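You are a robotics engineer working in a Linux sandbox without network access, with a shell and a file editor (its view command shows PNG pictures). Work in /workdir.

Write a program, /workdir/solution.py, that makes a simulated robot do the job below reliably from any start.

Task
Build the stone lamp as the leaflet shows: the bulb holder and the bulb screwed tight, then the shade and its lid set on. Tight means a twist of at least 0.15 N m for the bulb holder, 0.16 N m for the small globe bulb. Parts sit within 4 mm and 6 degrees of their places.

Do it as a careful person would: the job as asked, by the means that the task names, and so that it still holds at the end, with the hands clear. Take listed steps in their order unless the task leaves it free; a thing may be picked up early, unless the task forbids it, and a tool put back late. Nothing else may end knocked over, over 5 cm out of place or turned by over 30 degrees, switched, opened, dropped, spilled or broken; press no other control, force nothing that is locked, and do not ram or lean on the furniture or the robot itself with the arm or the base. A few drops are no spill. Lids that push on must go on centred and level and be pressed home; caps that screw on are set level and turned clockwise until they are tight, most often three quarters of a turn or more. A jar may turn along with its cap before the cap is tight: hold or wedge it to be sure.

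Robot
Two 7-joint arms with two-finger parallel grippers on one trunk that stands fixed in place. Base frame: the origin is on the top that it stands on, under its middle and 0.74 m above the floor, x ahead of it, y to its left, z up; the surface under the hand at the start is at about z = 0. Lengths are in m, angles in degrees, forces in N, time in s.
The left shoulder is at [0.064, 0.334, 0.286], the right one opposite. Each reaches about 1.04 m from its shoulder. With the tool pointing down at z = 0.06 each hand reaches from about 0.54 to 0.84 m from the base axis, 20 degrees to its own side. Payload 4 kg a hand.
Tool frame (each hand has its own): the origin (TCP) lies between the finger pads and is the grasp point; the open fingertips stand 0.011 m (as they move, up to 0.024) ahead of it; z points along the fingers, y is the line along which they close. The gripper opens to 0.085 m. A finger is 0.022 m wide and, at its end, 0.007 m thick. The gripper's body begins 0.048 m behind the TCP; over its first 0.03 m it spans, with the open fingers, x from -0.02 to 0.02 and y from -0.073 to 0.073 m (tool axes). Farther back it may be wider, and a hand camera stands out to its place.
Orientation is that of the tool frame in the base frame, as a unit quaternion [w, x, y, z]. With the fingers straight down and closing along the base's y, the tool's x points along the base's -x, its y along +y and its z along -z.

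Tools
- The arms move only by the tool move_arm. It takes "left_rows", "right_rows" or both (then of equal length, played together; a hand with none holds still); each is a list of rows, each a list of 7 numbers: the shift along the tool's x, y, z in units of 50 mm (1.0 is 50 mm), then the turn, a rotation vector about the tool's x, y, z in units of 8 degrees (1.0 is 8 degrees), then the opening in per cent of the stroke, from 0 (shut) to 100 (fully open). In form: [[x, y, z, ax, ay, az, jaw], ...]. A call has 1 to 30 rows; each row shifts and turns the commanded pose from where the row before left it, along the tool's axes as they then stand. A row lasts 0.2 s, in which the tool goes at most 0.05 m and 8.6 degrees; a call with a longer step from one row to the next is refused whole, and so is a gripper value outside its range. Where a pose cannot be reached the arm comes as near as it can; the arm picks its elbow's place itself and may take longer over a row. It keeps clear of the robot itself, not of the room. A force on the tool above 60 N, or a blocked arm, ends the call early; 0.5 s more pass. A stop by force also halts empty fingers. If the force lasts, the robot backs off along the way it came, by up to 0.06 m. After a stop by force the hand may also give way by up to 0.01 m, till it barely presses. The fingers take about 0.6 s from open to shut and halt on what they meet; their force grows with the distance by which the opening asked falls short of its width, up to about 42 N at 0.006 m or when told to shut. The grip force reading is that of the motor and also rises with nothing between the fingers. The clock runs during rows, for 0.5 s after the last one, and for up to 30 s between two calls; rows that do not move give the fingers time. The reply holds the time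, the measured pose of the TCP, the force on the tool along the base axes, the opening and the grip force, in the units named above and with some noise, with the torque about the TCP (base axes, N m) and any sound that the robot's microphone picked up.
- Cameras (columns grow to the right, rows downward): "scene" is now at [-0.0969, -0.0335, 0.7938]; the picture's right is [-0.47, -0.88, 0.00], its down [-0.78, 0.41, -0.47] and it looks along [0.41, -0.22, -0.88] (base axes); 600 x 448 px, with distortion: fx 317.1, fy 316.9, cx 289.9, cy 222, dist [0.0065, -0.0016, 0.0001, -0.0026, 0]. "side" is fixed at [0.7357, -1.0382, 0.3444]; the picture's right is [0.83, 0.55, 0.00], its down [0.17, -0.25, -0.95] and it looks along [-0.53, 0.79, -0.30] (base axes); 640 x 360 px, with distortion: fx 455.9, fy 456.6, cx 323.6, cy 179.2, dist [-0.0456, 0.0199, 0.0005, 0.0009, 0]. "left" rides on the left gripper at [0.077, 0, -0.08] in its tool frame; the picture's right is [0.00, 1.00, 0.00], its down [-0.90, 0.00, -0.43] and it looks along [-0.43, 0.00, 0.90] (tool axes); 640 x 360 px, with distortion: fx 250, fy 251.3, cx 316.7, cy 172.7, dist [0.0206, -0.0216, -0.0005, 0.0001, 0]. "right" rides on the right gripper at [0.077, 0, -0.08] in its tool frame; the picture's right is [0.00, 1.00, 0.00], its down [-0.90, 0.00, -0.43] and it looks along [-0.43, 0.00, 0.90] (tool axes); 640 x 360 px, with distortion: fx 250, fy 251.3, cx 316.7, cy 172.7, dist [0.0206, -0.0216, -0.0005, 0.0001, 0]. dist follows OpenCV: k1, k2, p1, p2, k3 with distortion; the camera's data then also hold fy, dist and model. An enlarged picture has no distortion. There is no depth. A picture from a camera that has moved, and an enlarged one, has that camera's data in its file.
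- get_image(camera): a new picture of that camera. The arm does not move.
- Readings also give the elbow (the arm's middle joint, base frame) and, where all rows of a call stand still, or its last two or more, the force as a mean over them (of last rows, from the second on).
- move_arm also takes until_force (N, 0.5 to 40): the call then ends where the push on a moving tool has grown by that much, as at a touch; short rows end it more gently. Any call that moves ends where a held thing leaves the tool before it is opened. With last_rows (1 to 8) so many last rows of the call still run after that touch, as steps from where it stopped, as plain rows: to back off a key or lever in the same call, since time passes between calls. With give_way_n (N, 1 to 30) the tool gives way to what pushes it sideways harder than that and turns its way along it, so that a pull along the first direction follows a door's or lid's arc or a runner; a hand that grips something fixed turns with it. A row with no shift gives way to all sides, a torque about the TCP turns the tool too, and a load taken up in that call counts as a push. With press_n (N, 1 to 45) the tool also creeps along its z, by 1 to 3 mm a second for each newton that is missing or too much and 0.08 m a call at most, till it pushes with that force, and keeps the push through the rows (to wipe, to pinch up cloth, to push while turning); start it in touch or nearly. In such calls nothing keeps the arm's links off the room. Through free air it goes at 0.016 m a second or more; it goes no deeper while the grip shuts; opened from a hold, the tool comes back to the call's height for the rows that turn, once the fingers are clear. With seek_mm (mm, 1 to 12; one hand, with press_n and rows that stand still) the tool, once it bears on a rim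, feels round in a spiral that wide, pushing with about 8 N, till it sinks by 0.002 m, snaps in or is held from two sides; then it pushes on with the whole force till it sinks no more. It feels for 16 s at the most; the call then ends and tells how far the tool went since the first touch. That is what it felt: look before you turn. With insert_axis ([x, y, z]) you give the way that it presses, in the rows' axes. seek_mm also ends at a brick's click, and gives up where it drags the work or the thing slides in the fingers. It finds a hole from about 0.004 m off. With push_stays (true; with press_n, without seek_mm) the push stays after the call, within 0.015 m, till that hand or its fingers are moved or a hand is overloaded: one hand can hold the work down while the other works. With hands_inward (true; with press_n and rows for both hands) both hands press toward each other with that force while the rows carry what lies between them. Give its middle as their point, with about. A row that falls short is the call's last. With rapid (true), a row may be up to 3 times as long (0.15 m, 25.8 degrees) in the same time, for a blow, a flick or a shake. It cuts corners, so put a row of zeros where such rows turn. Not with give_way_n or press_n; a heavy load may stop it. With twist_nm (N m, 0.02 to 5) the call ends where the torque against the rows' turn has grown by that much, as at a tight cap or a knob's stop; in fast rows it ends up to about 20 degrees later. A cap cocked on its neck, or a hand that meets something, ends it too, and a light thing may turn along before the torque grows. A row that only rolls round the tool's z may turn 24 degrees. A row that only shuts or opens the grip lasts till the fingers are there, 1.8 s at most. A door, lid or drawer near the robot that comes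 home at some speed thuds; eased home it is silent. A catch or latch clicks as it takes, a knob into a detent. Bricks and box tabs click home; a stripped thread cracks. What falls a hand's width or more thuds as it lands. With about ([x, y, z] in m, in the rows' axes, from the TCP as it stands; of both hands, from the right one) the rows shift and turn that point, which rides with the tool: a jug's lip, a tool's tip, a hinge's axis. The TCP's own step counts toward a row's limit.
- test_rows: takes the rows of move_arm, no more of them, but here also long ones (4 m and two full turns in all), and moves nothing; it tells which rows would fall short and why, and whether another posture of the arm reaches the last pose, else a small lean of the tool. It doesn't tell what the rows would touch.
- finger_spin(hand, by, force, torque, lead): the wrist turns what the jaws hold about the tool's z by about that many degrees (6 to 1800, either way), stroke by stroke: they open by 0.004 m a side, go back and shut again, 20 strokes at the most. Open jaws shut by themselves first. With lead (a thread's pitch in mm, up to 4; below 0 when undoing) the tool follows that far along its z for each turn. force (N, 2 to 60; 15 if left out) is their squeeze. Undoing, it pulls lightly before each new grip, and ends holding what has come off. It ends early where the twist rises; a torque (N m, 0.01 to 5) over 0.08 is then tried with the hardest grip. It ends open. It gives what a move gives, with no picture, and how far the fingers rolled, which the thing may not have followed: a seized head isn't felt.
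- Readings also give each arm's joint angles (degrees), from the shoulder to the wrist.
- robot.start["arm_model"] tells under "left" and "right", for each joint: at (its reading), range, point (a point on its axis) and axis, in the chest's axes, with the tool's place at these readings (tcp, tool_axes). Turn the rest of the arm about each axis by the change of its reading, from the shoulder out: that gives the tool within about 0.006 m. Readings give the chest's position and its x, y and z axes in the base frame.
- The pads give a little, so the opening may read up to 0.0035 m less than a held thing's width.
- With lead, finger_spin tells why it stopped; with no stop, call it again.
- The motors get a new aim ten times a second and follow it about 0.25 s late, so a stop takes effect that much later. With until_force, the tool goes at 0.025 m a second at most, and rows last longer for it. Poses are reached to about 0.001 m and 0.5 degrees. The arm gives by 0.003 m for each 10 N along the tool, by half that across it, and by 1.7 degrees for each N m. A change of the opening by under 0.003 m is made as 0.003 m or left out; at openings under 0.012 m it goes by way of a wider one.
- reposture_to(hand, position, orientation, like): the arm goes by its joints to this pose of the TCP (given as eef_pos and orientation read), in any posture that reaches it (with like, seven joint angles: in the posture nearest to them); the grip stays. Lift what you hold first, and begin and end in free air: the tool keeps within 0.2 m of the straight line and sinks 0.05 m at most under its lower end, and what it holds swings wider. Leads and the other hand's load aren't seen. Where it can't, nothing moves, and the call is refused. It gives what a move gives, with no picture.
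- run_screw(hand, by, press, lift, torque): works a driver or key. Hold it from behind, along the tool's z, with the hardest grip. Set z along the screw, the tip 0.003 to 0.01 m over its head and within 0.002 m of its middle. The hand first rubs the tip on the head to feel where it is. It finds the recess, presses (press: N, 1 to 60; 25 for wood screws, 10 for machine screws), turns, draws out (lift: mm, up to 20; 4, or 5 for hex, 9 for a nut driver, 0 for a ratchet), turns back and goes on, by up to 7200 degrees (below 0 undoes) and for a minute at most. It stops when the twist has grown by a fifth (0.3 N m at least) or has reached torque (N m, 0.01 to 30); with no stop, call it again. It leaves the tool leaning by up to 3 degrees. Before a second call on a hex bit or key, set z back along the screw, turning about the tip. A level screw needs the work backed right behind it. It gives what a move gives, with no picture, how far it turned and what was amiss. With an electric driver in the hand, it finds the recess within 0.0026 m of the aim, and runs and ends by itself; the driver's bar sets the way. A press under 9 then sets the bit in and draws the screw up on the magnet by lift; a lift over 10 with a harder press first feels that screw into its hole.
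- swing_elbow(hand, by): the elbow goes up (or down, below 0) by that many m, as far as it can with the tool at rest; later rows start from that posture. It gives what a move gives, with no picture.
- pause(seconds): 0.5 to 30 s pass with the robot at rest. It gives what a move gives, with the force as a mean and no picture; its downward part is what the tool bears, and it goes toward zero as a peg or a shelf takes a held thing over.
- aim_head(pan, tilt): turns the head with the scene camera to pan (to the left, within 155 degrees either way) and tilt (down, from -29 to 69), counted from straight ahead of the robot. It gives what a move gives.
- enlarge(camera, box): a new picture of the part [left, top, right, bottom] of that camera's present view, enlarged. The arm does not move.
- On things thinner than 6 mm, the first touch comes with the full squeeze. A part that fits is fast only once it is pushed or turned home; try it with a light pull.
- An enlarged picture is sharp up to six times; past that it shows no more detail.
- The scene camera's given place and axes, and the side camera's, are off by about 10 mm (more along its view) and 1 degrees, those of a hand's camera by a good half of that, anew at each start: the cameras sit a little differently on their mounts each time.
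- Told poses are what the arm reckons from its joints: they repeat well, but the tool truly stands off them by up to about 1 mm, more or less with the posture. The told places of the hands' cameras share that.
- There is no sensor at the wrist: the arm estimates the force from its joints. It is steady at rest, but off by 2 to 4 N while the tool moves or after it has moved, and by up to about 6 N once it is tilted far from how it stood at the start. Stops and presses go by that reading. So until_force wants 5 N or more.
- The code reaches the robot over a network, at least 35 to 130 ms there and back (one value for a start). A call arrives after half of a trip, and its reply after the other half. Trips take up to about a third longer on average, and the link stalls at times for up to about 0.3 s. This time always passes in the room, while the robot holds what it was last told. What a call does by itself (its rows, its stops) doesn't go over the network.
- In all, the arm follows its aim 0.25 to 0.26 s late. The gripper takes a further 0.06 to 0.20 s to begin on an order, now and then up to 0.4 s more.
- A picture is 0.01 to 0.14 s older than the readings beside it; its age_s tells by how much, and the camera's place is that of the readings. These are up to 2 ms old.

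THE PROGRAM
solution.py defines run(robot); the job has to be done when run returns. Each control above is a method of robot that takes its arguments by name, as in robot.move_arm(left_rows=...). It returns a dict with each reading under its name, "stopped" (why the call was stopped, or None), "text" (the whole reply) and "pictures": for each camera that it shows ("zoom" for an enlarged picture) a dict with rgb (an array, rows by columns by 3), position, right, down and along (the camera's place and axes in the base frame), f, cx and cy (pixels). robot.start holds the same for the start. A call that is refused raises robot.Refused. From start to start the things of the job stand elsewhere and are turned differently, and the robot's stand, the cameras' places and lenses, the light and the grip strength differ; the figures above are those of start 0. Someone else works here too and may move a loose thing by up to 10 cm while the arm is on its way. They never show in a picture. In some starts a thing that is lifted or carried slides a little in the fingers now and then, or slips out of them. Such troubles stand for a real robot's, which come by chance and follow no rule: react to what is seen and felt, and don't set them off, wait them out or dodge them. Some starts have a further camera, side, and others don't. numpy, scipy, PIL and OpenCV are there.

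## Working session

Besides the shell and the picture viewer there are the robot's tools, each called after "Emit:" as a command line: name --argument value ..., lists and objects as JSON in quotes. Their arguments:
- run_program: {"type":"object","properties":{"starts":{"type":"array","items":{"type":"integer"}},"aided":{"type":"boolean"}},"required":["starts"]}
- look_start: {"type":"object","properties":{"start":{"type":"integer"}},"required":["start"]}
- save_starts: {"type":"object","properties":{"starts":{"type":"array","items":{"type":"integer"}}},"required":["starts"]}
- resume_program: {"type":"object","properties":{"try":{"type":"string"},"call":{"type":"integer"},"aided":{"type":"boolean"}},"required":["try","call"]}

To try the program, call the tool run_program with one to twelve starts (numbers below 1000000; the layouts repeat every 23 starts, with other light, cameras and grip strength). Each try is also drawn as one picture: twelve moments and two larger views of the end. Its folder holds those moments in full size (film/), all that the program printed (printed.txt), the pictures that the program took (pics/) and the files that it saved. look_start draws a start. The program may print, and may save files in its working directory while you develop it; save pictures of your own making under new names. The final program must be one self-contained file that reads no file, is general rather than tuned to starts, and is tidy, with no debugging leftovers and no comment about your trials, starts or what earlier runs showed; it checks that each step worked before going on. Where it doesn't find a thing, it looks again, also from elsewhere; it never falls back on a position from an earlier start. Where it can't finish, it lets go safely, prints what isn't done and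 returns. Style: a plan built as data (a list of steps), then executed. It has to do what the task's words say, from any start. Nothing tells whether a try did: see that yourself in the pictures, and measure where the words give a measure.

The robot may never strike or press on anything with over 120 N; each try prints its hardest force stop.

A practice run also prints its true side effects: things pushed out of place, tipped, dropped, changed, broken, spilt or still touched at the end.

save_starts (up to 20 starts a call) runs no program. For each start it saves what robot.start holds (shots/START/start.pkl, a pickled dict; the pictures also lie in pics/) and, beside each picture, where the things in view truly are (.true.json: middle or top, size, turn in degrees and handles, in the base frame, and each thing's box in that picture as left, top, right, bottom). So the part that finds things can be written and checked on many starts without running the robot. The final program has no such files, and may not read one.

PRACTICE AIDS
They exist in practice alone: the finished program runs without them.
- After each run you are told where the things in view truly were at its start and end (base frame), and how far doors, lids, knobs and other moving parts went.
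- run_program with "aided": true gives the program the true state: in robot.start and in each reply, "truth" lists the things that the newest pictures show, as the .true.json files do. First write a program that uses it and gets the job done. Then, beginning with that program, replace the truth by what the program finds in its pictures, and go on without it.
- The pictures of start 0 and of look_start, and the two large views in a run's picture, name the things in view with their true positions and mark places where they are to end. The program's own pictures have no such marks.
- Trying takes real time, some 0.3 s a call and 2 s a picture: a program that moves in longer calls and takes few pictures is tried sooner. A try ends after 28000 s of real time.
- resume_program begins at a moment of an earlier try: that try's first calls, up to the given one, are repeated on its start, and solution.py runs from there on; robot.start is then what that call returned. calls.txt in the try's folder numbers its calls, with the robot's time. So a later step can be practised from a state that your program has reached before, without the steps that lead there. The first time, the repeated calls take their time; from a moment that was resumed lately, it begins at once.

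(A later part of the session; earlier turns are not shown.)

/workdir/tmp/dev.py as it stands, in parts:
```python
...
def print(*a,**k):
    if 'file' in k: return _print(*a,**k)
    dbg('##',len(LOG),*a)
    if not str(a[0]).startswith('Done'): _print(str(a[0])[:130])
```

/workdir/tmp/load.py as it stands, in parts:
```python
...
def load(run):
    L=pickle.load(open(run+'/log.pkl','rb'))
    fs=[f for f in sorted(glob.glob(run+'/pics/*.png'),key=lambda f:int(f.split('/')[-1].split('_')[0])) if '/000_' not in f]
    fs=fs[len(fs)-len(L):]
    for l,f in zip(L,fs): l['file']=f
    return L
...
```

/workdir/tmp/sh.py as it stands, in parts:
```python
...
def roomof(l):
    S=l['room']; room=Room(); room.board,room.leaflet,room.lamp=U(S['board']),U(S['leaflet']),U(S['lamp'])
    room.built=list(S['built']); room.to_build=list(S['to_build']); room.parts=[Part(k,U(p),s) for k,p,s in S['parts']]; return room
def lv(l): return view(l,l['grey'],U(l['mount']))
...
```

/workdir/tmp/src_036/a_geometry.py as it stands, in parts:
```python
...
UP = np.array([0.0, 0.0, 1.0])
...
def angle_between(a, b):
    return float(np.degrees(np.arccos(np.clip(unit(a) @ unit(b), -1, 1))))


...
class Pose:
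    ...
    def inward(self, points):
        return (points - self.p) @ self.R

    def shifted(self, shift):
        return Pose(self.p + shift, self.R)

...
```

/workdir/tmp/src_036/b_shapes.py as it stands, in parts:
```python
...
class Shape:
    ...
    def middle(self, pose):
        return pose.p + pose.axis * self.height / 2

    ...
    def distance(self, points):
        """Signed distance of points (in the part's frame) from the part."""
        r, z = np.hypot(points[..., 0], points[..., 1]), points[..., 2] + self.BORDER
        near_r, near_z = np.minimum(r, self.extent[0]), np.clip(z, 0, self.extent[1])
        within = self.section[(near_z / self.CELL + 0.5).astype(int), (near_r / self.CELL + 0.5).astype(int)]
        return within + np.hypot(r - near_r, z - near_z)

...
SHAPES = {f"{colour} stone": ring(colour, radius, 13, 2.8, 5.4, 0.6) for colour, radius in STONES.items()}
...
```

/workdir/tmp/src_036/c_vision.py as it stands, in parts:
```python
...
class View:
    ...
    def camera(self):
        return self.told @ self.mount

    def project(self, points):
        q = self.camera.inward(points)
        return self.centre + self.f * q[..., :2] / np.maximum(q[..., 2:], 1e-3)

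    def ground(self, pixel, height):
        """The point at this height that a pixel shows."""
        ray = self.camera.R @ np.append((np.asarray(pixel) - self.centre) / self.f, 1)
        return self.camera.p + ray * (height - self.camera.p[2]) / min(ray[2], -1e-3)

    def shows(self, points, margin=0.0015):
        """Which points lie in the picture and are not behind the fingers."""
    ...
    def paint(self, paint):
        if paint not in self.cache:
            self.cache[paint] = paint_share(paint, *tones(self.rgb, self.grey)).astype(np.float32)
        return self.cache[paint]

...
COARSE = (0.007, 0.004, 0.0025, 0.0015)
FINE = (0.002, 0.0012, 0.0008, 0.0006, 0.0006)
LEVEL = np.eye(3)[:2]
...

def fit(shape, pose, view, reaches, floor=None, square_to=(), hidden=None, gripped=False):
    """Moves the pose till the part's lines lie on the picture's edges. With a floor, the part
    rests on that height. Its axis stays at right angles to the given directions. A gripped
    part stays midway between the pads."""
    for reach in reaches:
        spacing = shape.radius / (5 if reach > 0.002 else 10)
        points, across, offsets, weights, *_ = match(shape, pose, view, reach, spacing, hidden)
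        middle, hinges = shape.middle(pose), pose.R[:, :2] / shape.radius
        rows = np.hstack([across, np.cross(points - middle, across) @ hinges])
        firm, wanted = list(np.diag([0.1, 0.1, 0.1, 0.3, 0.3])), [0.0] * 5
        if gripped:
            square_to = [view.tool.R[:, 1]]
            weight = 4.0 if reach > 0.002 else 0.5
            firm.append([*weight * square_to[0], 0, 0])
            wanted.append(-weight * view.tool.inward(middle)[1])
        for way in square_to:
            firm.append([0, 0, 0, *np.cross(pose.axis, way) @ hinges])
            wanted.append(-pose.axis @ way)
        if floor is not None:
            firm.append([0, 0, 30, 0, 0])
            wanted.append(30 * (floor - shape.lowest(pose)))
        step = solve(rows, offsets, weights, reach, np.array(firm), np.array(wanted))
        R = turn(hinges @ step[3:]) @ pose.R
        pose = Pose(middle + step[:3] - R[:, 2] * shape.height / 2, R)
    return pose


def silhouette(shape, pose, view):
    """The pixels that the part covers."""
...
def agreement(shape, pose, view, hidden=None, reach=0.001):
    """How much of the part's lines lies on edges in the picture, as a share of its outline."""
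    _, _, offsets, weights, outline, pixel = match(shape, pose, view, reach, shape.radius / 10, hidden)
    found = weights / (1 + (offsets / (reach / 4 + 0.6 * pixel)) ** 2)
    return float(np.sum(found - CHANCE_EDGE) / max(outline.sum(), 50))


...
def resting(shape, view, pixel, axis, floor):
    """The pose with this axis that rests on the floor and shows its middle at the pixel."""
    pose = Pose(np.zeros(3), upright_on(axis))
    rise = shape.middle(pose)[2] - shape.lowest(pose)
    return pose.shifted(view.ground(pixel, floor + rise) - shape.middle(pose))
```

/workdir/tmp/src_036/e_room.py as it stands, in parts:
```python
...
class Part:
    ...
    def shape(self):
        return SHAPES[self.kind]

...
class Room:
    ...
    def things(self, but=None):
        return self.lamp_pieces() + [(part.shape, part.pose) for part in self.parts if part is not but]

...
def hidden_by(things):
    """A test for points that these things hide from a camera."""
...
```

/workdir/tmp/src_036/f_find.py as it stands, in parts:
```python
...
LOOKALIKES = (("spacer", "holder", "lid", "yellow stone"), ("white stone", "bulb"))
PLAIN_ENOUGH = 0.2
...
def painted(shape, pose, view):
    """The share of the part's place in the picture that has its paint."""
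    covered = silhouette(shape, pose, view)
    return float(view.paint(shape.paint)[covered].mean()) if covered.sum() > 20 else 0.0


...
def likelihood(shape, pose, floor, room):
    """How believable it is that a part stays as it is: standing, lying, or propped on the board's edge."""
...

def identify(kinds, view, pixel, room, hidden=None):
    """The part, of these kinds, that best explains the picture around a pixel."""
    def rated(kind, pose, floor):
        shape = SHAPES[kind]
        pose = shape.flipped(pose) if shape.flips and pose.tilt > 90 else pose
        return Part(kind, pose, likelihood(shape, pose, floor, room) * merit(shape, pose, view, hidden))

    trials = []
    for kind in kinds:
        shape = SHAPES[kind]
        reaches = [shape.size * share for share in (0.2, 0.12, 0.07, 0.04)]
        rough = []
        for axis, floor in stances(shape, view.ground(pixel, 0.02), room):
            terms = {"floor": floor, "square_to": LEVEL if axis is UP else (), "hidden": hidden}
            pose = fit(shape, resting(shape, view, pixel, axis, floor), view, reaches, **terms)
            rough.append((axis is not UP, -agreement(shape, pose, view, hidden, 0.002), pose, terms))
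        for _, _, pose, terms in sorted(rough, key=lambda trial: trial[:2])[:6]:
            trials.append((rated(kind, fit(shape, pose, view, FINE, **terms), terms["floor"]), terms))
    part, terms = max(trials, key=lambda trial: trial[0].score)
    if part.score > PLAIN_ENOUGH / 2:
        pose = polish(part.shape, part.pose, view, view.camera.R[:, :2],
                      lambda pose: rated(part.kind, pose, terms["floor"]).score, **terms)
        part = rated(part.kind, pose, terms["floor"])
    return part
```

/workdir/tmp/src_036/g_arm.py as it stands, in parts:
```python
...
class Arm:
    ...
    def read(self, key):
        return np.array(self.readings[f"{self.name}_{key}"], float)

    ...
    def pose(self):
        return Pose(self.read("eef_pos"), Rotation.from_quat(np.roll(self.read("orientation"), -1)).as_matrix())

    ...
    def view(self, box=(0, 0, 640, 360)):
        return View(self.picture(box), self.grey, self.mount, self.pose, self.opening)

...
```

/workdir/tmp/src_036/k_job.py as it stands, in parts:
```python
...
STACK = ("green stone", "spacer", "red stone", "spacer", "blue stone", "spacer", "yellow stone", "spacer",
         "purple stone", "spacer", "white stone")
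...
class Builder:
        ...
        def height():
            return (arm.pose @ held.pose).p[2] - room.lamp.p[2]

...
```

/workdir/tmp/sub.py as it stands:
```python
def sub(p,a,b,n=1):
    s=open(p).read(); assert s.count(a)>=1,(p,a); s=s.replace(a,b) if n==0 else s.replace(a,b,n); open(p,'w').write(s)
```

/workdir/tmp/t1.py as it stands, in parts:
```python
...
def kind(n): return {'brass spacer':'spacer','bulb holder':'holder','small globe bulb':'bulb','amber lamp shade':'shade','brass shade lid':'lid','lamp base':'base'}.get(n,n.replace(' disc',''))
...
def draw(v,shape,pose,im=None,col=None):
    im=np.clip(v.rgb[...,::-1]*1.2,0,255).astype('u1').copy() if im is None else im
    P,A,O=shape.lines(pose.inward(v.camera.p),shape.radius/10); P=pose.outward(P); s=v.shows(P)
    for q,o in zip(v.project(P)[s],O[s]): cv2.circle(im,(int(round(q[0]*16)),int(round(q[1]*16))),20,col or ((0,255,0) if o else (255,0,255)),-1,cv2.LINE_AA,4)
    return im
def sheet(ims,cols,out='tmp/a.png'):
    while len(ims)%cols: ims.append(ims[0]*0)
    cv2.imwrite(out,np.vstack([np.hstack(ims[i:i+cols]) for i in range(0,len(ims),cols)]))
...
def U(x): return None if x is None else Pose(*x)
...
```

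View /workdir/tmp/a.png

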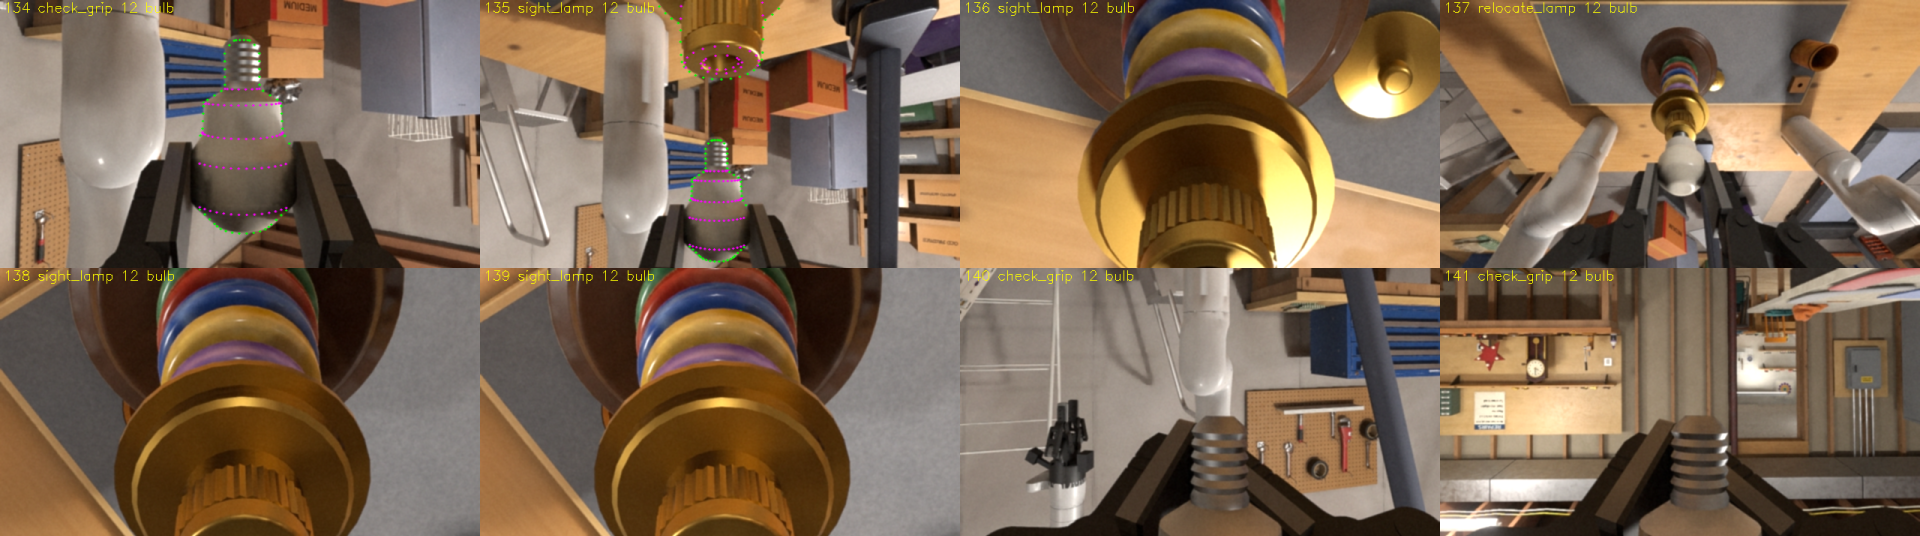

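```bash
cd /workdir && python3 - <<'E'
import sys; sys.path.insert(0,'tmp')
from load import load
import numpy as np
L=load('runs/036_start37')
for i in range(128,143):
    s=L[i]['st']; print(i,L[i]['by'][0],np.round(s['right_contact_force'],1),np.round(s['right_torque'],2),np.round(s['right_eef_pos'],3),s['right_opening'],s['right_gripper_force'])
E
for r in runs/03[246]_start*; do echo -n "${r:5} "; for k in holder bulb shade lid; do grep -B9 "Done: put the $k on" $r/dbg.txt | grep "release z" | tail -1 | awk '{printf "%s ", $3}'; done; grep -c "NOT CAUGHT" $r/dbg.txt; done; grep -h -B3 "NOT CAUGHT" runs/03[246]_start*/dbg.txt | cut -c1-200 | head -30
```

```text
128 examine [ 0.3 -0.6  1. ] [ 0.14 -0.01  0.04] [ 0.403 -0.353  0.088] 0.0483 0.0
129 sight_lamp [ 0.  -0.4 -0.4] [ 0.06 -0.05  0.  ] [0.247 0.074 0.334] 0.0324 41.6
130 check_grip [ 1.4  0.4 -1.1] [-0.09  0.2   0.09] [0.226 0.096 0.273] 0.0324 42.0
131 sight_lamp [ 1.4  0.4 -1.1] [-0.09  0.2   0.09] [0.226 0.096 0.273] 0.0324 42.0
132 check_grip [ 1.4 -0.4  0.4] [-0.01  0.06  0.07] [0.225 0.096 0.274] 0.0324 42.3
133 sight_lamp [ 1.4 -0.4  0.4] [-0.01  0.06  0.07] [0.225 0.096 0.274] 0.0324 42.3
134 check_grip [ 2.4 -0.5  0.6] [-0.09  0.02  0.1 ] [0.231 0.094 0.273] 0.0324 41.5
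135 sight_lamp [ 2.4 -0.5  0.6] [-0.09  0.02  0.1 ] [0.231 0.094 0.273] 0.0324 41.5
136 sight_lamp [  0.1   0.2 -18.4] [-0.05  0.27 -0.01] [0.259 0.087 0.331] 0.0324 42.0
137 relocate_lamp [ -0.2  -0.1 -18.2] [ 0.08 -0.1  -0.07] [0.302 0.084 0.422] 0.0324 42.2
138 sight_lamp [ -0.5  -0.1 -11.1] [ 0.4  -0.17  0.01] [ 0.255 -0.287  0.335] 0.0324 41.8
139 sight_lamp [-1.3 -3.2  7.8] [-0.25 -0.54 -0.05] [ 0.256 -0.286  0.335] 0.0324 41.8
140 check_grip [ 1.4 -1.1  1.7] [-0.24 -0.05  0.21] [ 0.255 -0.257  0.272] 0.0359 25.6
141 check_grip [ 0.  -0.5 -3.3] [-0.19  0.22 -0.05] [ 0.26  -0.295  0.273] 0.0359 25.5
142 check_grip [ 1.8 -0.4  1.9] [-0.28  0.07  0.3 ] [ 0.255 -0.257  0.273] 0.0359 24.8
032_start16 155.5 180.5 153.0 229.9 0
032_start17 0
032_start3 156.6 179.9 156.1 230.4 0
032_start6 155.0 179.0 151.2 227.0 0
032_start7 0
032_start8 155.8 180.6 155.2 231.0 0
034_start12 0
034_start15 156.2 180.4 154.7 230.6 0
034_start17 156.9 180.4 157.7 230.0 0
034_start19 156.0 179.1 153.7 230.3 0
034_start22 0
034_start5 156.4 180.2 155.0 229.4 0
034_start7 155.9 181.9 155.1 230.3 0
034_start9 156.0 182.1 155.1 230.6 0
036_start30 155.1 180.2 155.1 229.7 0
036_start33 156.0 180.5 154.8 229.5 0
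036_start34 156.0 180.0 155.0 230.5 0
036_start35 155.6 180.6 153.7 229.5 0
036_start36 156.3 181.4 155.3 229.8 0
036_start37 156.4 1
036_start41 154.9 180.1 154.4 229.6 0
036_start43 155.8 180.8 154.3 230.6 0
036_start44 155.2 181.1 155.1 229.7 0
036_start45 0
   grip pic 134  open 32.4 moved [0.8, 0.2, -0.3] lean -63.2 
   lamp pic 135 moved [0.5, -0.2] score 0.36 
   ! right move_arm ['until_force'] 1000.2 stopped in row 5 (right hand): the force on the tool changed by as muc  [263.7, 75.1, 247.3] 
   NOT CAUGHT [0.6, 1.2, 184.2]
```

```bash
cd /workdir && grep -B4 -A2 "Trying again" runs/036_start45/dbg.txt | cut -c1-200 | head -24; python3 tmp/sh.py 036_start45 4 114 115 116r 117r; echo; grep -B3 -A1 "Trying again" runs/036_start{34,36,41,43,44}/dbg.txt | cut -c15-190
```

```text
   release z 33.1 F [-2.8  3.5  2.1]
   inspect pic 62 seated ['m0.56 off0.5 dz0.1 tilt1.1']
## 63 Done: put the green stone on.
1 spacer right pic 64 at [471.4, 93.6, 16.5] tilt 0 score 0.64 lean 32.0 slant 32 cost 1.02 space 25.5 slack 34 
## 65 Trying again to put the spacer on: the jaws closed to 0 mm, which is not the spacer's width.
1 spacer left SLIDE [27.5, -47.6, 0.0] pic 68 at [537.6, 132.0, 4.7] slant 0
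   ! left move_arm ['until_force'] 191.6 stopped in row 11 (left hand): the force on the tool changed by as muc  [538.4, 132.2, 33.5] 
## 69 Trying again to put the spacer on: the spacer was hemmed in and had to be slid out first.
1 spacer right pic 72 at [562.0, 88.5, 4.5] tilt 0 score 0.71 lean 32.0 slant 32 cost 1.02 space 39.2 slack 26 
   grip pic 73  open 22.0 moved [0.3, -0.5, 1.2] lean 32.3 
--
   inspect pic 113 seated ['m0.59 off0.8 dz-0.3 tilt1.0']
## 114 Done: put the purple stone on.
9 spacer left SLIDE [-27.5, -47.6, 0.0] pic 115 at [369.4, -228.6, 4.6] slant 25
   ! left move_arm ['until_force'] 587.3 stopped in row 11 (left hand): the force on the tool changed by as muc  [368.5, -227.8, 34.8] 
## 116 Trying again to put the spacer on: the spacer was hemmed in and had to be slid out first.
## 202 Stopped: the spacer is nowhere to be seen. Not done: put the spacer on; put the white stone on; put the holder on; screw the holder tight; put the bulb on; screw the bulb tight; put the shade o

34/dbg.txt-   inspect pic 70 seated ['m0.43 off0.3 dz-0.1 tilt0.6']
34/dbg.txt-## 71 Done: put the green stone on.
34/dbg.txt-1 spacer right pic 76 at [376.4, -542.2, 16.5] tilt 0 score 0.6 lean 32.0 slant 32 cost 1.28 space 13.7 slack 16 
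34/dbg.txt:## 77 Trying again to put the spacer on: the jaws closed to 0 mm, which is not the spacer's width.
34/dbg.txt-1 spacer right pic 79 at [423.0, -576.8, 6.4] tilt 12 score 0.51 lean 32.0 slant 20 cost 1.22 space 49.0 slack 3 
34/dbg.txt-   grip pic 80  open 22.0 moved [-0.6, -1.1, 3.0] lean 37.6 
34/dbg.txt-   lamp pic 81 moved [-1.4, -1.6] score 0.4 
34/dbg.txt:## 82 Trying again to put the spacer on: the right hand cannot bring the spacer on as it holds it.
34/dbg.txt-   ! right move_arm ['until_force'] 220.6 stopped in row 16 (right hand): the force on the tool changed by as mu  [369.4, 1.0, 37.5] 
34/dbg.txt-   release z -1.6 F [-2.8 -0.6  0.9]
34/dbg.txt-   inspect pic 84 not on the lamp ['m0.02 off1.9 dz1.1 tilt18.0', 'm-0.01 off2.1 dz1.2 tilt17.9']
34/dbg.txt:## 87 Trying again to put the spacer on: it is not on the lamp.
34/dbg.txt-1 spacer left pic 88 at [331.1, -454.1, 16.5] tilt 0 score 0.61 lean 32.0 slant 32 cost 1.21 space 9.5 slack 24 

36/dbg.txt-## 104 Done: put the yellow stone on.
36/dbg.txt-7 spacer right SLIDE [-53.1, -14.2, 0.0] pic 109 at [393.2, -517.1, 16.5] slant 25
36/dbg.txt-   ! right move_arm ['until_force'] 498.1 stopped in row 11 (right hand): the force on the tool changed by as mu  [394.1, -517.6, 45.8] 
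36/dbg.txt:## 110 Trying again to put the spacer on: the spacer was hemmed in and had to be slid out first.
36/dbg.txt-7 spacer right pic 114 at [403.6, -470.8, 16.5] tilt 0 score 0.54 lean 15.0 slant 15 cost 1.06 space 34.8 slack 16 

41/dbg.txt- 0.37   lamp pic 124 moved [1.1, 0.2] score 0.37 
41/dbg.txt-   inspect pic 125 seated ['m0.55 off1.9 dz-1.5 tilt0.6']
41/dbg.txt-## 126 Done: screw the holder tight.
41/dbg.txt:## 128 Trying again to put the bulb on: no hand can get at the bulb.
41/dbg.txt-12 bulb right pic 142 at [493.2, -512.5, 26.3] tilt 73 score 0.46 lean -60.0 slant 17 cost 0.43 space 22.7 slack 48 

43/dbg.txt-   inspect pic 81 seated ['m0.30 off1.3 dz-0.6 tilt1.2']
43/dbg.txt-## 82 Done: put the spacer on.
43/dbg.txt-4 blue stone right pic 83 at [284.9, 21.6, 18.5] tilt 0 score 0.56 lean 32.0 slant 32 cost 0.63 space 49.0 slack 18 
43/dbg.txt:## 84 Trying again to put the blue stone on: the jaws closed to 0 mm, which is not the blue stone's width.
43/dbg.txt-4 blue stone left pic 88 at [314.0, -43.6, 18.5] tilt 0 score 0.57 lean 32.0 slant 32 cost 0.63 space 49.0 slack 17 

44/dbg.txt-## 108 Done: put the spacer on.
44/dbg.txt-8 purple stone right pic 109 at [479.6, -105.7, 18.5] tilt 0 score 0.53 lean 32.0 slant 32 cost 0.63 space 13.2 slack 25 
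44/dbg.txt-   ! right move_arm [] 476.8 stopped in row 3 (right hand): the held thing left the tool; the comma  [478.1, -101.0, 98.0] 
44/dbg.txt:## 110 Trying again to put the purple stone on: the purple stone slipped out of the right hand.
44/dbg.txt-8 purple stone right pic 113 at [479.5, -104.1, 18.5] tilt 0 score 0.53 lean 32.0 slant 32 cost 0.63 space 22.1 slack 30 

44/dbg.txt-   inspect pic 118 seated ['m0.46 off1.1 dz-0.6 tilt1.8']
44/dbg.txt-## 119 Done: put the purple stone on.
44/dbg.txt-9 spacer right SLIDE [53.1, 14.2, 0.0] pic 128 at [518.7, -519.4, 10.1] slant 0
44/dbg.txt:## 129 Trying again to put the spacer on: the spacer was hemmed in and had to be slid out first.
44/dbg.txt-9 spacer right pic 132 at [554.5, -513.9, 4.5] tilt 0 score 0.46 lean 0.0 slant 0 cost 0.85 space 22.2 slack 31 

44/dbg.txt-   release z 131.1 F [-1.1  0.6  1.7]
44/dbg.txt-   inspect pic 135 seated ['m0.35 off0.7 dz-0.3 tilt0.6']
44/dbg.txt-## 136 Done: put the spacer on.
44/dbg.txt:## 148 Trying again to put the white stone on: the white stone is not where it was seen.
44/dbg.txt-10 white stone right pic 152 at [235.9, -35.7, 12.7] tilt 23 score 0.57 lean 32.0 slant 22 cost 0.59 space 49.0 slack 20 

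44/dbg.txt-## 180 Done: put the shade on.
44/dbg.txt-14 lid right pic 181 at [329.6, -645.3, 14.0] tilt 0 score 0.55 lean 0.0 slant 0 cost 0.39 space 49.0 slack 18 
44/dbg.txt-   ! right move_arm [] 1476.5 stopped in row 17 (right hand): the held thing left the tool; the comm thud [401.4, -336.6, 333.3] 
44/dbg.txt:## 182 Trying again to put the lid on: the lid slipped out of the right hand.
44/dbg.txt-14 lid right pic 185 at [410.6, -374.2, 26.0] tilt 0 score 0.48 lean 0.0 slant 0 cost 0.42 space 49.0 slack 13 
```

View /workdir/tmp/a.png

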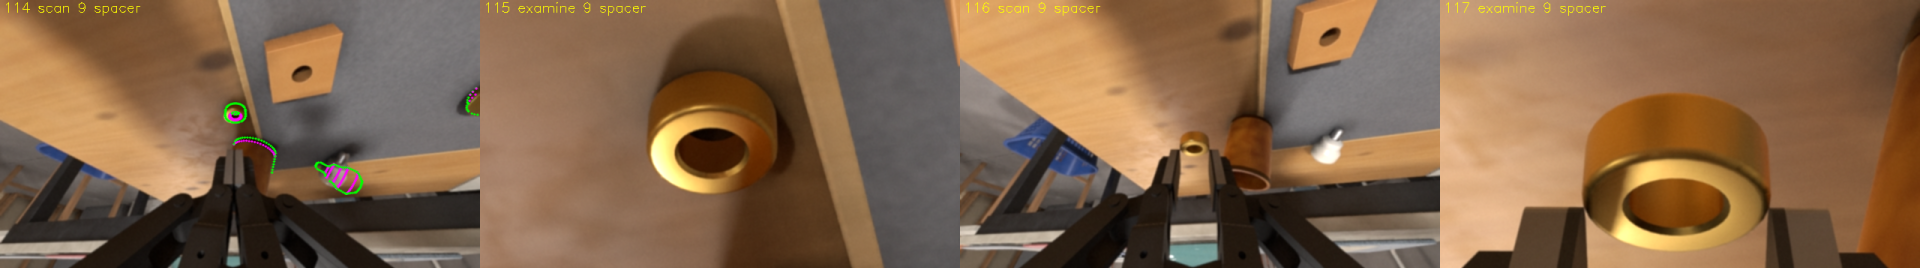

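```bash
cd /workdir && python3 - <<'E'
exec(open('tmp/sh.py').read().split("if __name__")[0])
for r,k,I in (('036_start41','bulb',range(126,144)),('036_start44','white stone',range(136,153))):
    L=load('runs/'+r)
    for i in I:
        l=L[i]; print(i,l['by'][:2],l['cam'],np.round(l['st'][l['cam']+'_eef_pos'],3),[(np.round(Part(q,U(p)).middle*1e3).tolist(),round(U(p).tilt),round(s,2)) for q,p,s in l['room']['parts'] if q==k])
E
python3 tmp/sh.py 036_start41 4 126 127 141 142 && cp tmp/a.png tmp/b.png && python3 tmp/sh.py 036_start44 4 136 137 138 139 && python3 -c "
import cv2,numpy as np
a,b=cv2.imread('tmp/b.png'),cv2.imread('tmp/a.png'); cv2.imwrite('tmp/a.png',np.vstack([a,b]))"
```

```text
126 ['scan', 'aim'] right [ 0.523 -0.503  0.107] [([491.0, -521.0, 33.0], 51, 0.34)]
127 ['examine', 'aim'] right [ 0.523 -0.503  0.107] [([491.0, -521.0, 33.0], 51, 0.34)]
128 ['scan', 'put'] right [ 0.523 -0.503  0.134] []
129 ['examine', 'scan'] right [ 0.523 -0.503  0.134] []
130 ['scan', 'aim'] left [ 0.449 -0.474  0.077] [([497.0, -527.0, 39.0], 141, 0.28)]
131 ['examine', 'aim'] left [ 0.449 -0.474  0.077] [([497.0, -527.0, 39.0], 141, 0.28)]
132 ['scan', 'aim'] left [ 0.449 -0.479  0.086] [([493.0, -530.0, 24.0], 40, 0.21)]
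133 ['examine', 'aim'] left [ 0.449 -0.479  0.086] [([493.0, -530.0, 24.0], 40, 0.21)]
134 ['scan', 'aim'] left [ 0.449 -0.479  0.086] []
135 ['examine', 'scan'] left [ 0.449 -0.479  0.086] []
136 ['examine', 'scan'] left [ 0.449 -0.479  0.086] []
137 ['examine', 'scan'] left [ 0.449 -0.479  0.086] []
138 ['examine', 'scan'] left [ 0.449 -0.479  0.086] []
139 ['scan', 'search'] right [ 0.364 -0.497  0.284] []
140 ['examine', 'scan'] right [ 0.364 -0.497  0.284] []
141 ['scan', 'aim'] right [ 0.488 -0.546  0.102] [([493.0, -514.0, 26.0], 76, 0.49)]
142 ['examine', 'aim'] right [ 0.488 -0.546  0.102] [([493.0, -514.0, 26.0], 76, 0.49)]
143 ['sight_lamp', 'relocate_lamp'] right [ 0.339 -0.21   0.33 ] []
136 ['scan', 'aim'] right [ 0.247 -0.035  0.086] [([235.0, -36.0, 12.0], 22, 0.48)]
137 ['examine', 'aim'] right [ 0.247 -0.035  0.086] [([235.0, -36.0, 12.0], 22, 0.48)]
138 ['scan', 'aim'] right [ 0.236 -0.006  0.089] [([235.0, -36.0, 13.0], 23, 0.59)]
139 ['examine', 'aim'] right [ 0.236 -0.006  0.089] [([235.0, -36.0, 13.0], 23, 0.59)]
140 ['scan', 'aim'] right [ 0.247 -0.037  0.087] [([236.0, -36.0, 13.0], 24, 0.58)]
141 ['examine', 'aim'] right [ 0.247 -0.037  0.087] [([236.0, -36.0, 13.0], 24, 0.58)]
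142 ['scan', 'aim'] right [ 0.22  -0.022  0.088] [([236.0, -36.0, 12.0], 22, 0.59)]
143 ['examine', 'aim'] right [ 0.22  -0.022  0.088] [([236.0, -36.0, 12.0], 22, 0.59)]
144 ['scan', 'aim'] right [ 0.247 -0.035  0.087] [([236.0, -36.0, 13.0], 23, 0.59)]
145 ['examine', 'aim'] right [ 0.247 -0.035  0.087] [([236.0, -36.0, 13.0], 23, 0.59)]
146 ['scan', 'aim'] right [ 0.236 -0.007  0.088] [([236.0, -36.0, 12.0], 22, 0.54)]
147 ['examine', 'aim'] right [ 0.236 -0.007  0.088] [([236.0, -36.0, 12.0], 22, 0.54)]
148 ['scan', 'put'] right [ 0.236 -0.007  0.128] [([236.0, -36.0, 13.0], 23, 0.54)]
149 ['scan', 'aim'] right [ 0.247 -0.036  0.086] [([236.0, -36.0, 13.0], 23, 0.54)]
150 ['examine', 'aim'] right [ 0.247 -0.036  0.086] [([236.0, -36.0, 13.0], 23, 0.54)]
151 ['scan', 'aim'] right [ 0.235 -0.007  0.089] [([236.0, -36.0, 12.0], 22, 0.54)]
152 ['examine', 'aim'] right [ 0.235 -0.007  0.089] [([236.0, -36.0, 12.0], 22, 0.54)]
```

View /workdir/tmp/a.png

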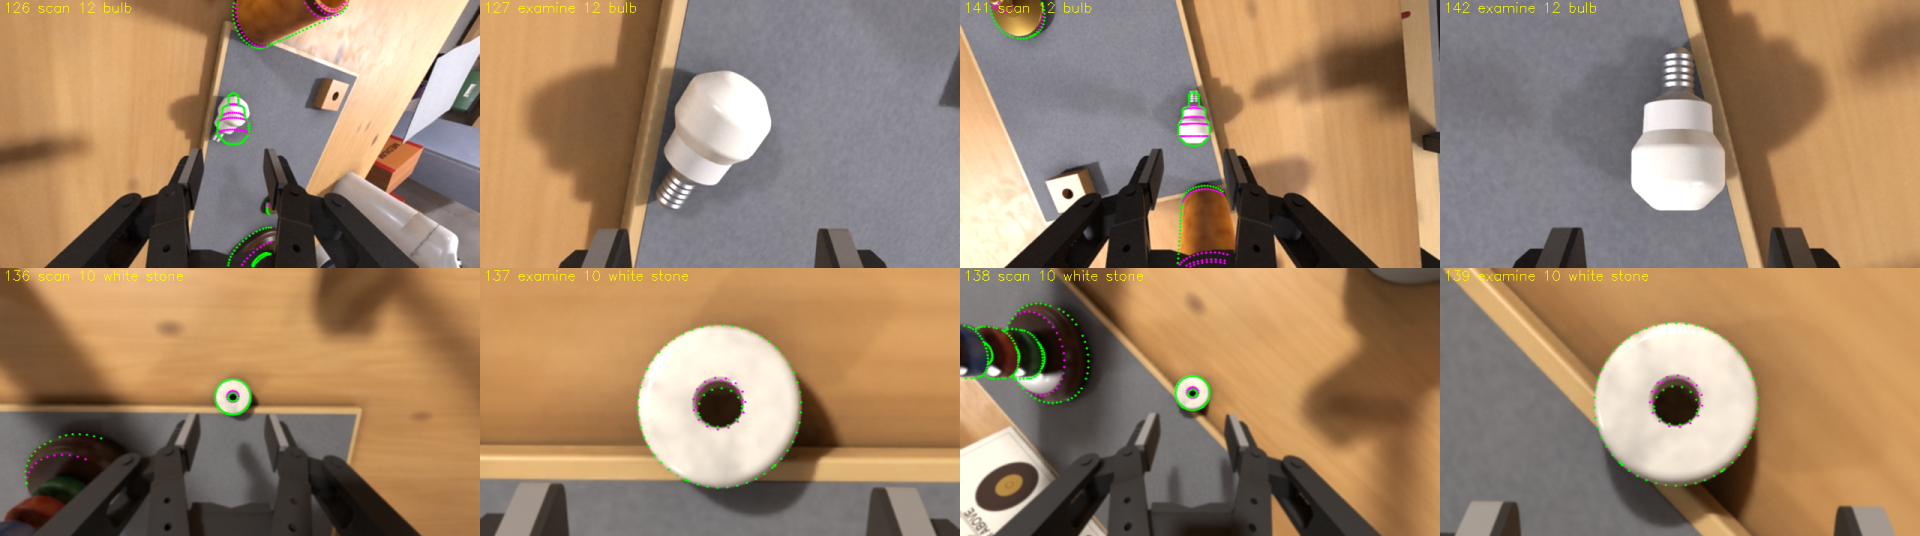

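```bash
cd /workdir && cat > tmp/t45.py <<'E'
exec(open('tmp/sh.py').read().split("if __name__")[0])
L=load('runs/036_start41'); true=[Part(k,U(p),s) for k,p,s in L[142]['room']['parts'] if k=='bulb'][0]; shape=true.shape; ims=[]
for i in [i for i,l in enumerate(L[:143]) if l['by'][0]=='examine' and np.linalg.norm(lv(l).project(true.middle)-np.array(l['shape'][1::-1])/2)<110 and lv(l).camera.inward(true.middle)[2]>0]:
    l=L[i]; v=lv(l); room=roomof(l); px=np.array(l['shape'][1::-1])/2
    t=time.time(); p=identify(['bulb'],v,px,room); t=time.time()-t
    q=fit(shape,true.pose,v,COARSE+FINE,floor=.012)
    print(i,l['cam'],l['shape'],f'{t:.1f}s found {p.score:.2f} tilt {p.pose.tilt:.0f} ang {angle_between(p.pose.axis,true.pose.axis):.0f} | true agree {agreement(shape,q,v):.2f} paint {painted(shape,q,v):.2f} lik {likelihood(shape,q,.012,room)} tilt {q.tilt:.0f} off px',np.round((v.project(true.middle)-px)*v.camera.inward(true.middle)[2]/v.f*1e3))
    im=draw(v,shape,p.pose); ims+= [cv2.resize(im,None,fx=.5,fy=.5),cv2.resize((np.dstack([v.paint('white')]*3)*255).astype('u1'),None,fx=.5,fy=.5)]
sheet(ims[:16],6)
E
sed -n 20,40p tmp/t1.py; python3 tmp/t45.py
```

```text
    P,A,O=shape.lines(pose.inward(v.camera.p),shape.radius/10); P=pose.outward(P); s=v.shows(P)
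    for q,o in zip(v.project(P)[s],O[s]): cv2.circle(im,(int(round(q[0]*16)),int(round(q[1]*16))),20,col or ((0,255,0) if o else (255,0,255)),-1,cv2.LINE_AA,4)
    return im
def sheet(ims,cols,out='tmp/a.png'):
    while len(ims)%cols: ims.append(ims[0]*0)
    cv2.imwrite(out,np.vstack([np.hstack(ims[i:i+cols]) for i in range(0,len(ims),cols)]))
import pickle
def U(x): return None if x is None else Pose(*x)
def state(run,name='state.pkl'):
    S=pickle.load(open(f'{run}/{name}','rb')); room=Room(); room.board,room.leaflet,room.lamp=U(S['board']),U(S['leaflet']),U(S['lamp'])
    room.built=S['built']; room.parts=[Part(k,U(p),s) for k,p,s in S['parts']]
    arms=[Arm(None,S['readings'],room,n) for n in ('left','right')]; arms[0].other,arms[1].other=arms[::-1]
    for a in arms: a.mount=U(S['arms'][a.name]['mount']); a.grey=S['arms'][a.name]['grey']
    return room,{a.name:a for a in arms}
def av(l,arms): return view(l,arms[l['cam']].grey,arms[l['cam']].mount)
def sq(im,n): 
    s=n/max(im.shape[:2]); o=np.zeros((n,n,3),'u1'); r=cv2.resize(im,None,fx=s,fy=s,interpolation=cv2.INTER_AREA)[:n,:n]; o[:r.shape[0],:r.shape[1]]=r; return o
def suggest(shape,obs,reach=.001,name=''):
    """obs: list of (pose, view, hidden). prints per-corner corrections"""
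    n=len(shape.corners); A=[];B=[];W=[]
    for pose,v,hid in obs:
44 left (358, 640, 3) 0.5s found 0.03 tilt 18 ang 92 | true agree 0.47 paint 0.77 lik 0.9 tilt 78 off px [18.  8.]
127 right (358, 640, 3) 0.5s found 0.32 tilt 64 ang 15 | true agree 0.58 paint 0.93 lik 0.9 tilt 80 off px [-6.  5.]
129 right (358, 640, 3) 0.5s found 0.52 tilt 74 ang 2 | true agree 0.57 paint 0.92 lik 0.9 tilt 81 off px [-3.  5.]
131 left (358, 640, 3) 0.6s found 0.20 tilt 39 ang 106 | true agree 0.35 paint 0.80 lik 0.9 tilt 76 off px [-12.  15.]
133 left (358, 640, 3) 0.6s found 0.21 tilt 79 ang 105 | true agree 0.19 paint 0.67 lik 0.9 tilt 76 off px [13.  8.]
140 right (358, 640, 3) 0.6s found 0.49 tilt 74 ang 1 | true agree 0.55 paint 0.91 lik 0.9 tilt 75 off px [-6.  1.]
142 right (358, 640, 3) 0.5s found 0.46 tilt 73 ang 2 | true agree 0.51 paint 0.91 lik 0.9 tilt 73 off px [-1.  1.]
```

View /workdir/tmp/a.png

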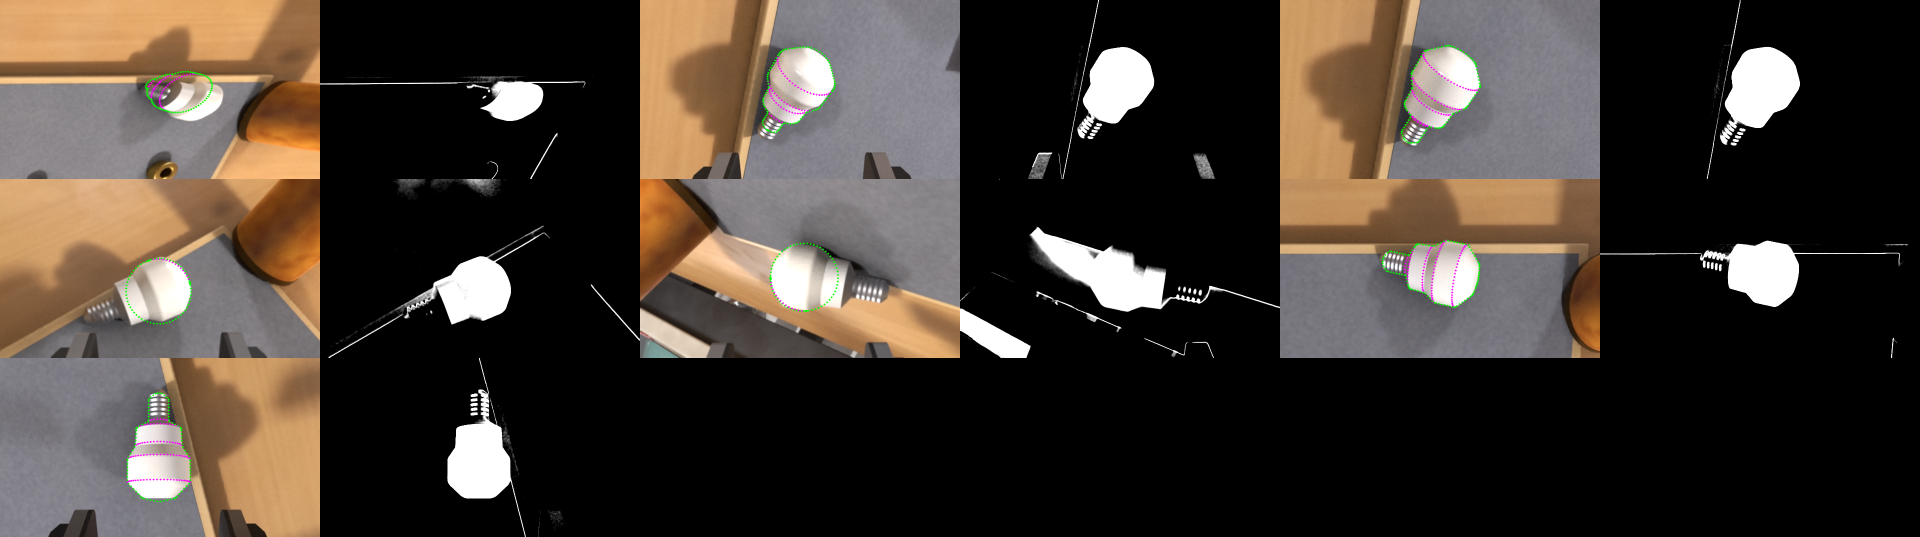

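```bash
cd /workdir && cat > tmp/t46.py <<'E'
exec(open('tmp/sh.py').read().split("if __name__")[0])
import glob,multiprocessing as mp,collections
def one(r):
    L=load(r); out=[]; rng=np.random.default_rng(0); seen=collections.Counter()
    for i,l in enumerate(L):
        if l['by'][0]!='examine' or not l['truth']: continue
        v=lv(l); room=roomof(l); px=np.array(l['shape'][1::-1])/2
        T=[t for t in things(l) if kind(t['name']) in SHAPES and t['centre'][2]<.06 and v.camera.inward(np.array(t['centre']))[2]>0]
        if not T: continue
        t=min(T,key=lambda t:np.linalg.norm(v.project(np.array(t['centre']))-px)); c=np.array(t['centre']); k=kind(t['name']); sh=SHAPES[k]; z=v.camera.inward(c)[2]
        if np.linalg.norm(v.project(c)-px)*z/v.f>.02 or not v.shows(c): continue
        if np.hypot(*(c-room.lamp.p)[:2])<.02: continue
        plain=t['tilt'] in(0,180) and k in STACK; seen[plain]+=1
        if plain and seen[plain]%4: continue
        kinds=[q for q in next((g for g in LOOKALIKES if k in g),[k]) if q in room.to_build]
        if k not in kinds: continue
        others=[(s,p) for s,p in room.things() if s.distance(p.inward(c))>.007]
        a=rng.uniform(0,6.28); seed=v.project(c)+np.array([np.cos(a),np.sin(a)])*rng.uniform(.05,.25)*sh.size*v.f/z
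        t0=time.time(); p=identify(kinds,v,seed,room,hidden_by(others)); t0=time.time()-t0
        dt=abs(p.pose.tilt-t['tilt']); dt=min(dt,abs(180-p.pose.tilt-t['tilt'])) if sh.flips else dt
        ok=p.kind==k and np.linalg.norm(p.middle-c)<(.007 if k in('bulb','shade') else .005) and dt<12
        out.append((k if k not in STACK else k[-6:].strip()+('' if plain else '/'),'ok' if ok and p.score>PLAIN_ENOUGH else 'none' if p.score<=PLAIN_ENOUGH else 'WRONG',t0,f"{r[5:]} {i} {k} z{z:.2f} got {p.kind} {p.score:.2f} d{1e3*np.linalg.norm(p.middle-c):.0f} tilt {p.pose.tilt:.0f}/{t['tilt']}"))
    return out
with mp.Pool(2) as P: R=sum(P.map(one,sorted(glob.glob('runs/03[24]_start*'))),[])
for k in sorted({r[0] for r in R}): print(k,dict(collections.Counter(r[1] for r in R if r[0]==k)),f"{np.mean([r[2] for r in R if r[0]==k]):.1f}s")
if len(sys.argv)>1:
    for r in R:
        if r[1]=='WRONG': print(r[3])
E
time python3 tmp/t46.py
```

```text
bulb {'WRONG': 4, 'none': 12, 'ok': 20} 0.7s
holder {'ok': 17, 'none': 4, 'WRONG': 4} 0.8s
lid {'ok': 21, 'WRONG': 2, 'none': 3} 0.7s
shade {'ok': 110, 'none': 132} 0.5s
spacer {'ok': 40, 'none': 1} 1.0s
spacer/ {'ok': 11, 'WRONG': 9} 1.2s
stone {'ok': 30, 'none': 6} 0.5s
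stone/ {'ok': 29, 'none': 4, 'WRONG': 2} 0.6s
real	2m37.042s
user	4m59.775s
sys	0m1.683s
```

```bash
cd /workdir && python3 - <<'E'
exec(open('tmp/sub.py').read())
sub('src/c_vision.py','''def fit(shape, pose, view, reaches, floor=None, square_to=(), hidden=None, gripped=False):
    """Moves the pose till the part's lines lie on the picture's edges. With a floor, the part
    rests on that height. Its axis stays at right angles to the given directions. A gripped
    part stays midway between the pads."""
    for reach in reaches:
''','''def fit(shape, pose, view, reaches, floor=None, steady=(), hidden=None, gripped=False):
    """Moves the pose till the part's lines lie on the picture's edges. With a floor, the part
    rests on that height. Its axis keeps its angles to the steady directions. A gripped part
    stays midway between the pads."""
    cosines = [(view.tool.R[:, 1], 0.0)] if gripped else [(way, pose.axis @ way) for way in steady]
    for reach in reaches:
''')
sub('src/c_vision.py','''            square_to = [view.tool.R[:, 1]]
            weight = 4.0 if reach > 0.002 else 0.5
            firm.append([*weight * square_to[0], 0, 0])
''','''            weight = 4.0 if reach > 0.002 else 0.5
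            firm.append([*weight * view.tool.R[:, 1], 0, 0])
''')
sub('src/c_vision.py','''        for way in square_to:
            firm.append([0, 0, 0, *np.cross(pose.axis, way) @ hinges])
            wanted.append(-pose.axis @ way)
''','''        for way, cosine in cosines:
            firm.append([0, 0, 0, *np.cross(pose.axis, way) @ hinges])
            wanted.append(cosine - pose.axis @ way)
''')
sub('src/f_find.py','''def identify(kinds''','''def onto_paint(shape, pose, view):
    """Slides a part over its floor till it sits on the middle of the paint around it."""
    paint = view.paint(shape.paint)[::4, ::4]
    pixels = 4.0 * np.stack(np.meshgrid(*map(np.arange, paint.shape[::-1])), axis=-1)
    for _ in range(3):
        covered = silhouette(shape, pose, view)[::4, ::4].astype(np.float32)
        span = 2 * int(0.25 * np.sqrt(covered.sum())) + 1
        found = paint * cv2.dilate(covered, np.ones((span, span)))
        if found.sum() < 5:
            break
        now, then = (view.ground(np.tensordot(m, pixels) / m.sum(), shape.middle(pose)[2]) for m in (covered, found))
        pose = pose.shifted(then - now)
    return pose


def identify(kinds''')
sub('src/f_find.py','''            terms = {"floor": floor, "square_to": LEVEL if axis is UP else (), "hidden": hidden}
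            pose = fit(shape, resting(shape, view, pixel, axis, floor), view, reaches, **terms)
            rough.append((axis is not UP, -agreement(shape, pose, view, hidden, 0.002), pose, terms))
        for _, _, pose, terms in sorted(rough, key=lambda trial: trial[:2])[:6]:
''','''            terms = {"floor": floor, "steady": LEVEL if axis is UP else (), "hidden": hidden}
            seed = resting(shape, view, pixel, axis, floor)
            for pose in (fit(shape, seed, view, reaches, **terms),
                         fit(shape, onto_paint(shape, seed, view), view, reaches[1:], floor, LEVEL if axis is UP else [UP], hidden)):
                rough.append((axis is not UP, -agreement(shape, pose, view, hidden, 0.002), pose, terms))
        for _, _, pose, terms in sorted(rough, key=lambda trial: trial[:2])[:12]:
''')
E
grep -n square_to src/*.py; time python3 tmp/t46.py v
```

```text
bulb {'WRONG': 2, 'ok': 34} 1.1s
holder {'ok': 25} 1.3s
lid {'ok': 25, 'WRONG': 1} 1.1s
shade {'ok': 148, 'none': 94} 0.9s
spacer {'ok': 41} 1.6s
spacer/ {'ok': 16, 'WRONG': 4} 2.1s
stone {'ok': 36} 0.7s
stone/ {'ok': 35} 1.0s
032_start16 45 bulb z0.47 got bulb 0.34 d12 tilt 43/75
032_start16 75 spacer z0.17 got spacer 0.48 d1 tilt 43/90
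032_start16 136 bulb z0.17 got bulb 0.25 d20 tilt 68/75
032_start17 58 lid z0.44 got lid 0.57 d8 tilt 0/0
032_start17 93 spacer z0.18 got spacer 0.54 d6 tilt 33/37
032_start17 153 spacer z0.18 got spacer 0.52 d6 tilt 33/37
032_start17 155 spacer z0.21 got spacer 0.46 d6 tilt 21/37
real	4m9.557s
user	7m54.614s
sys	0m1.852s
```

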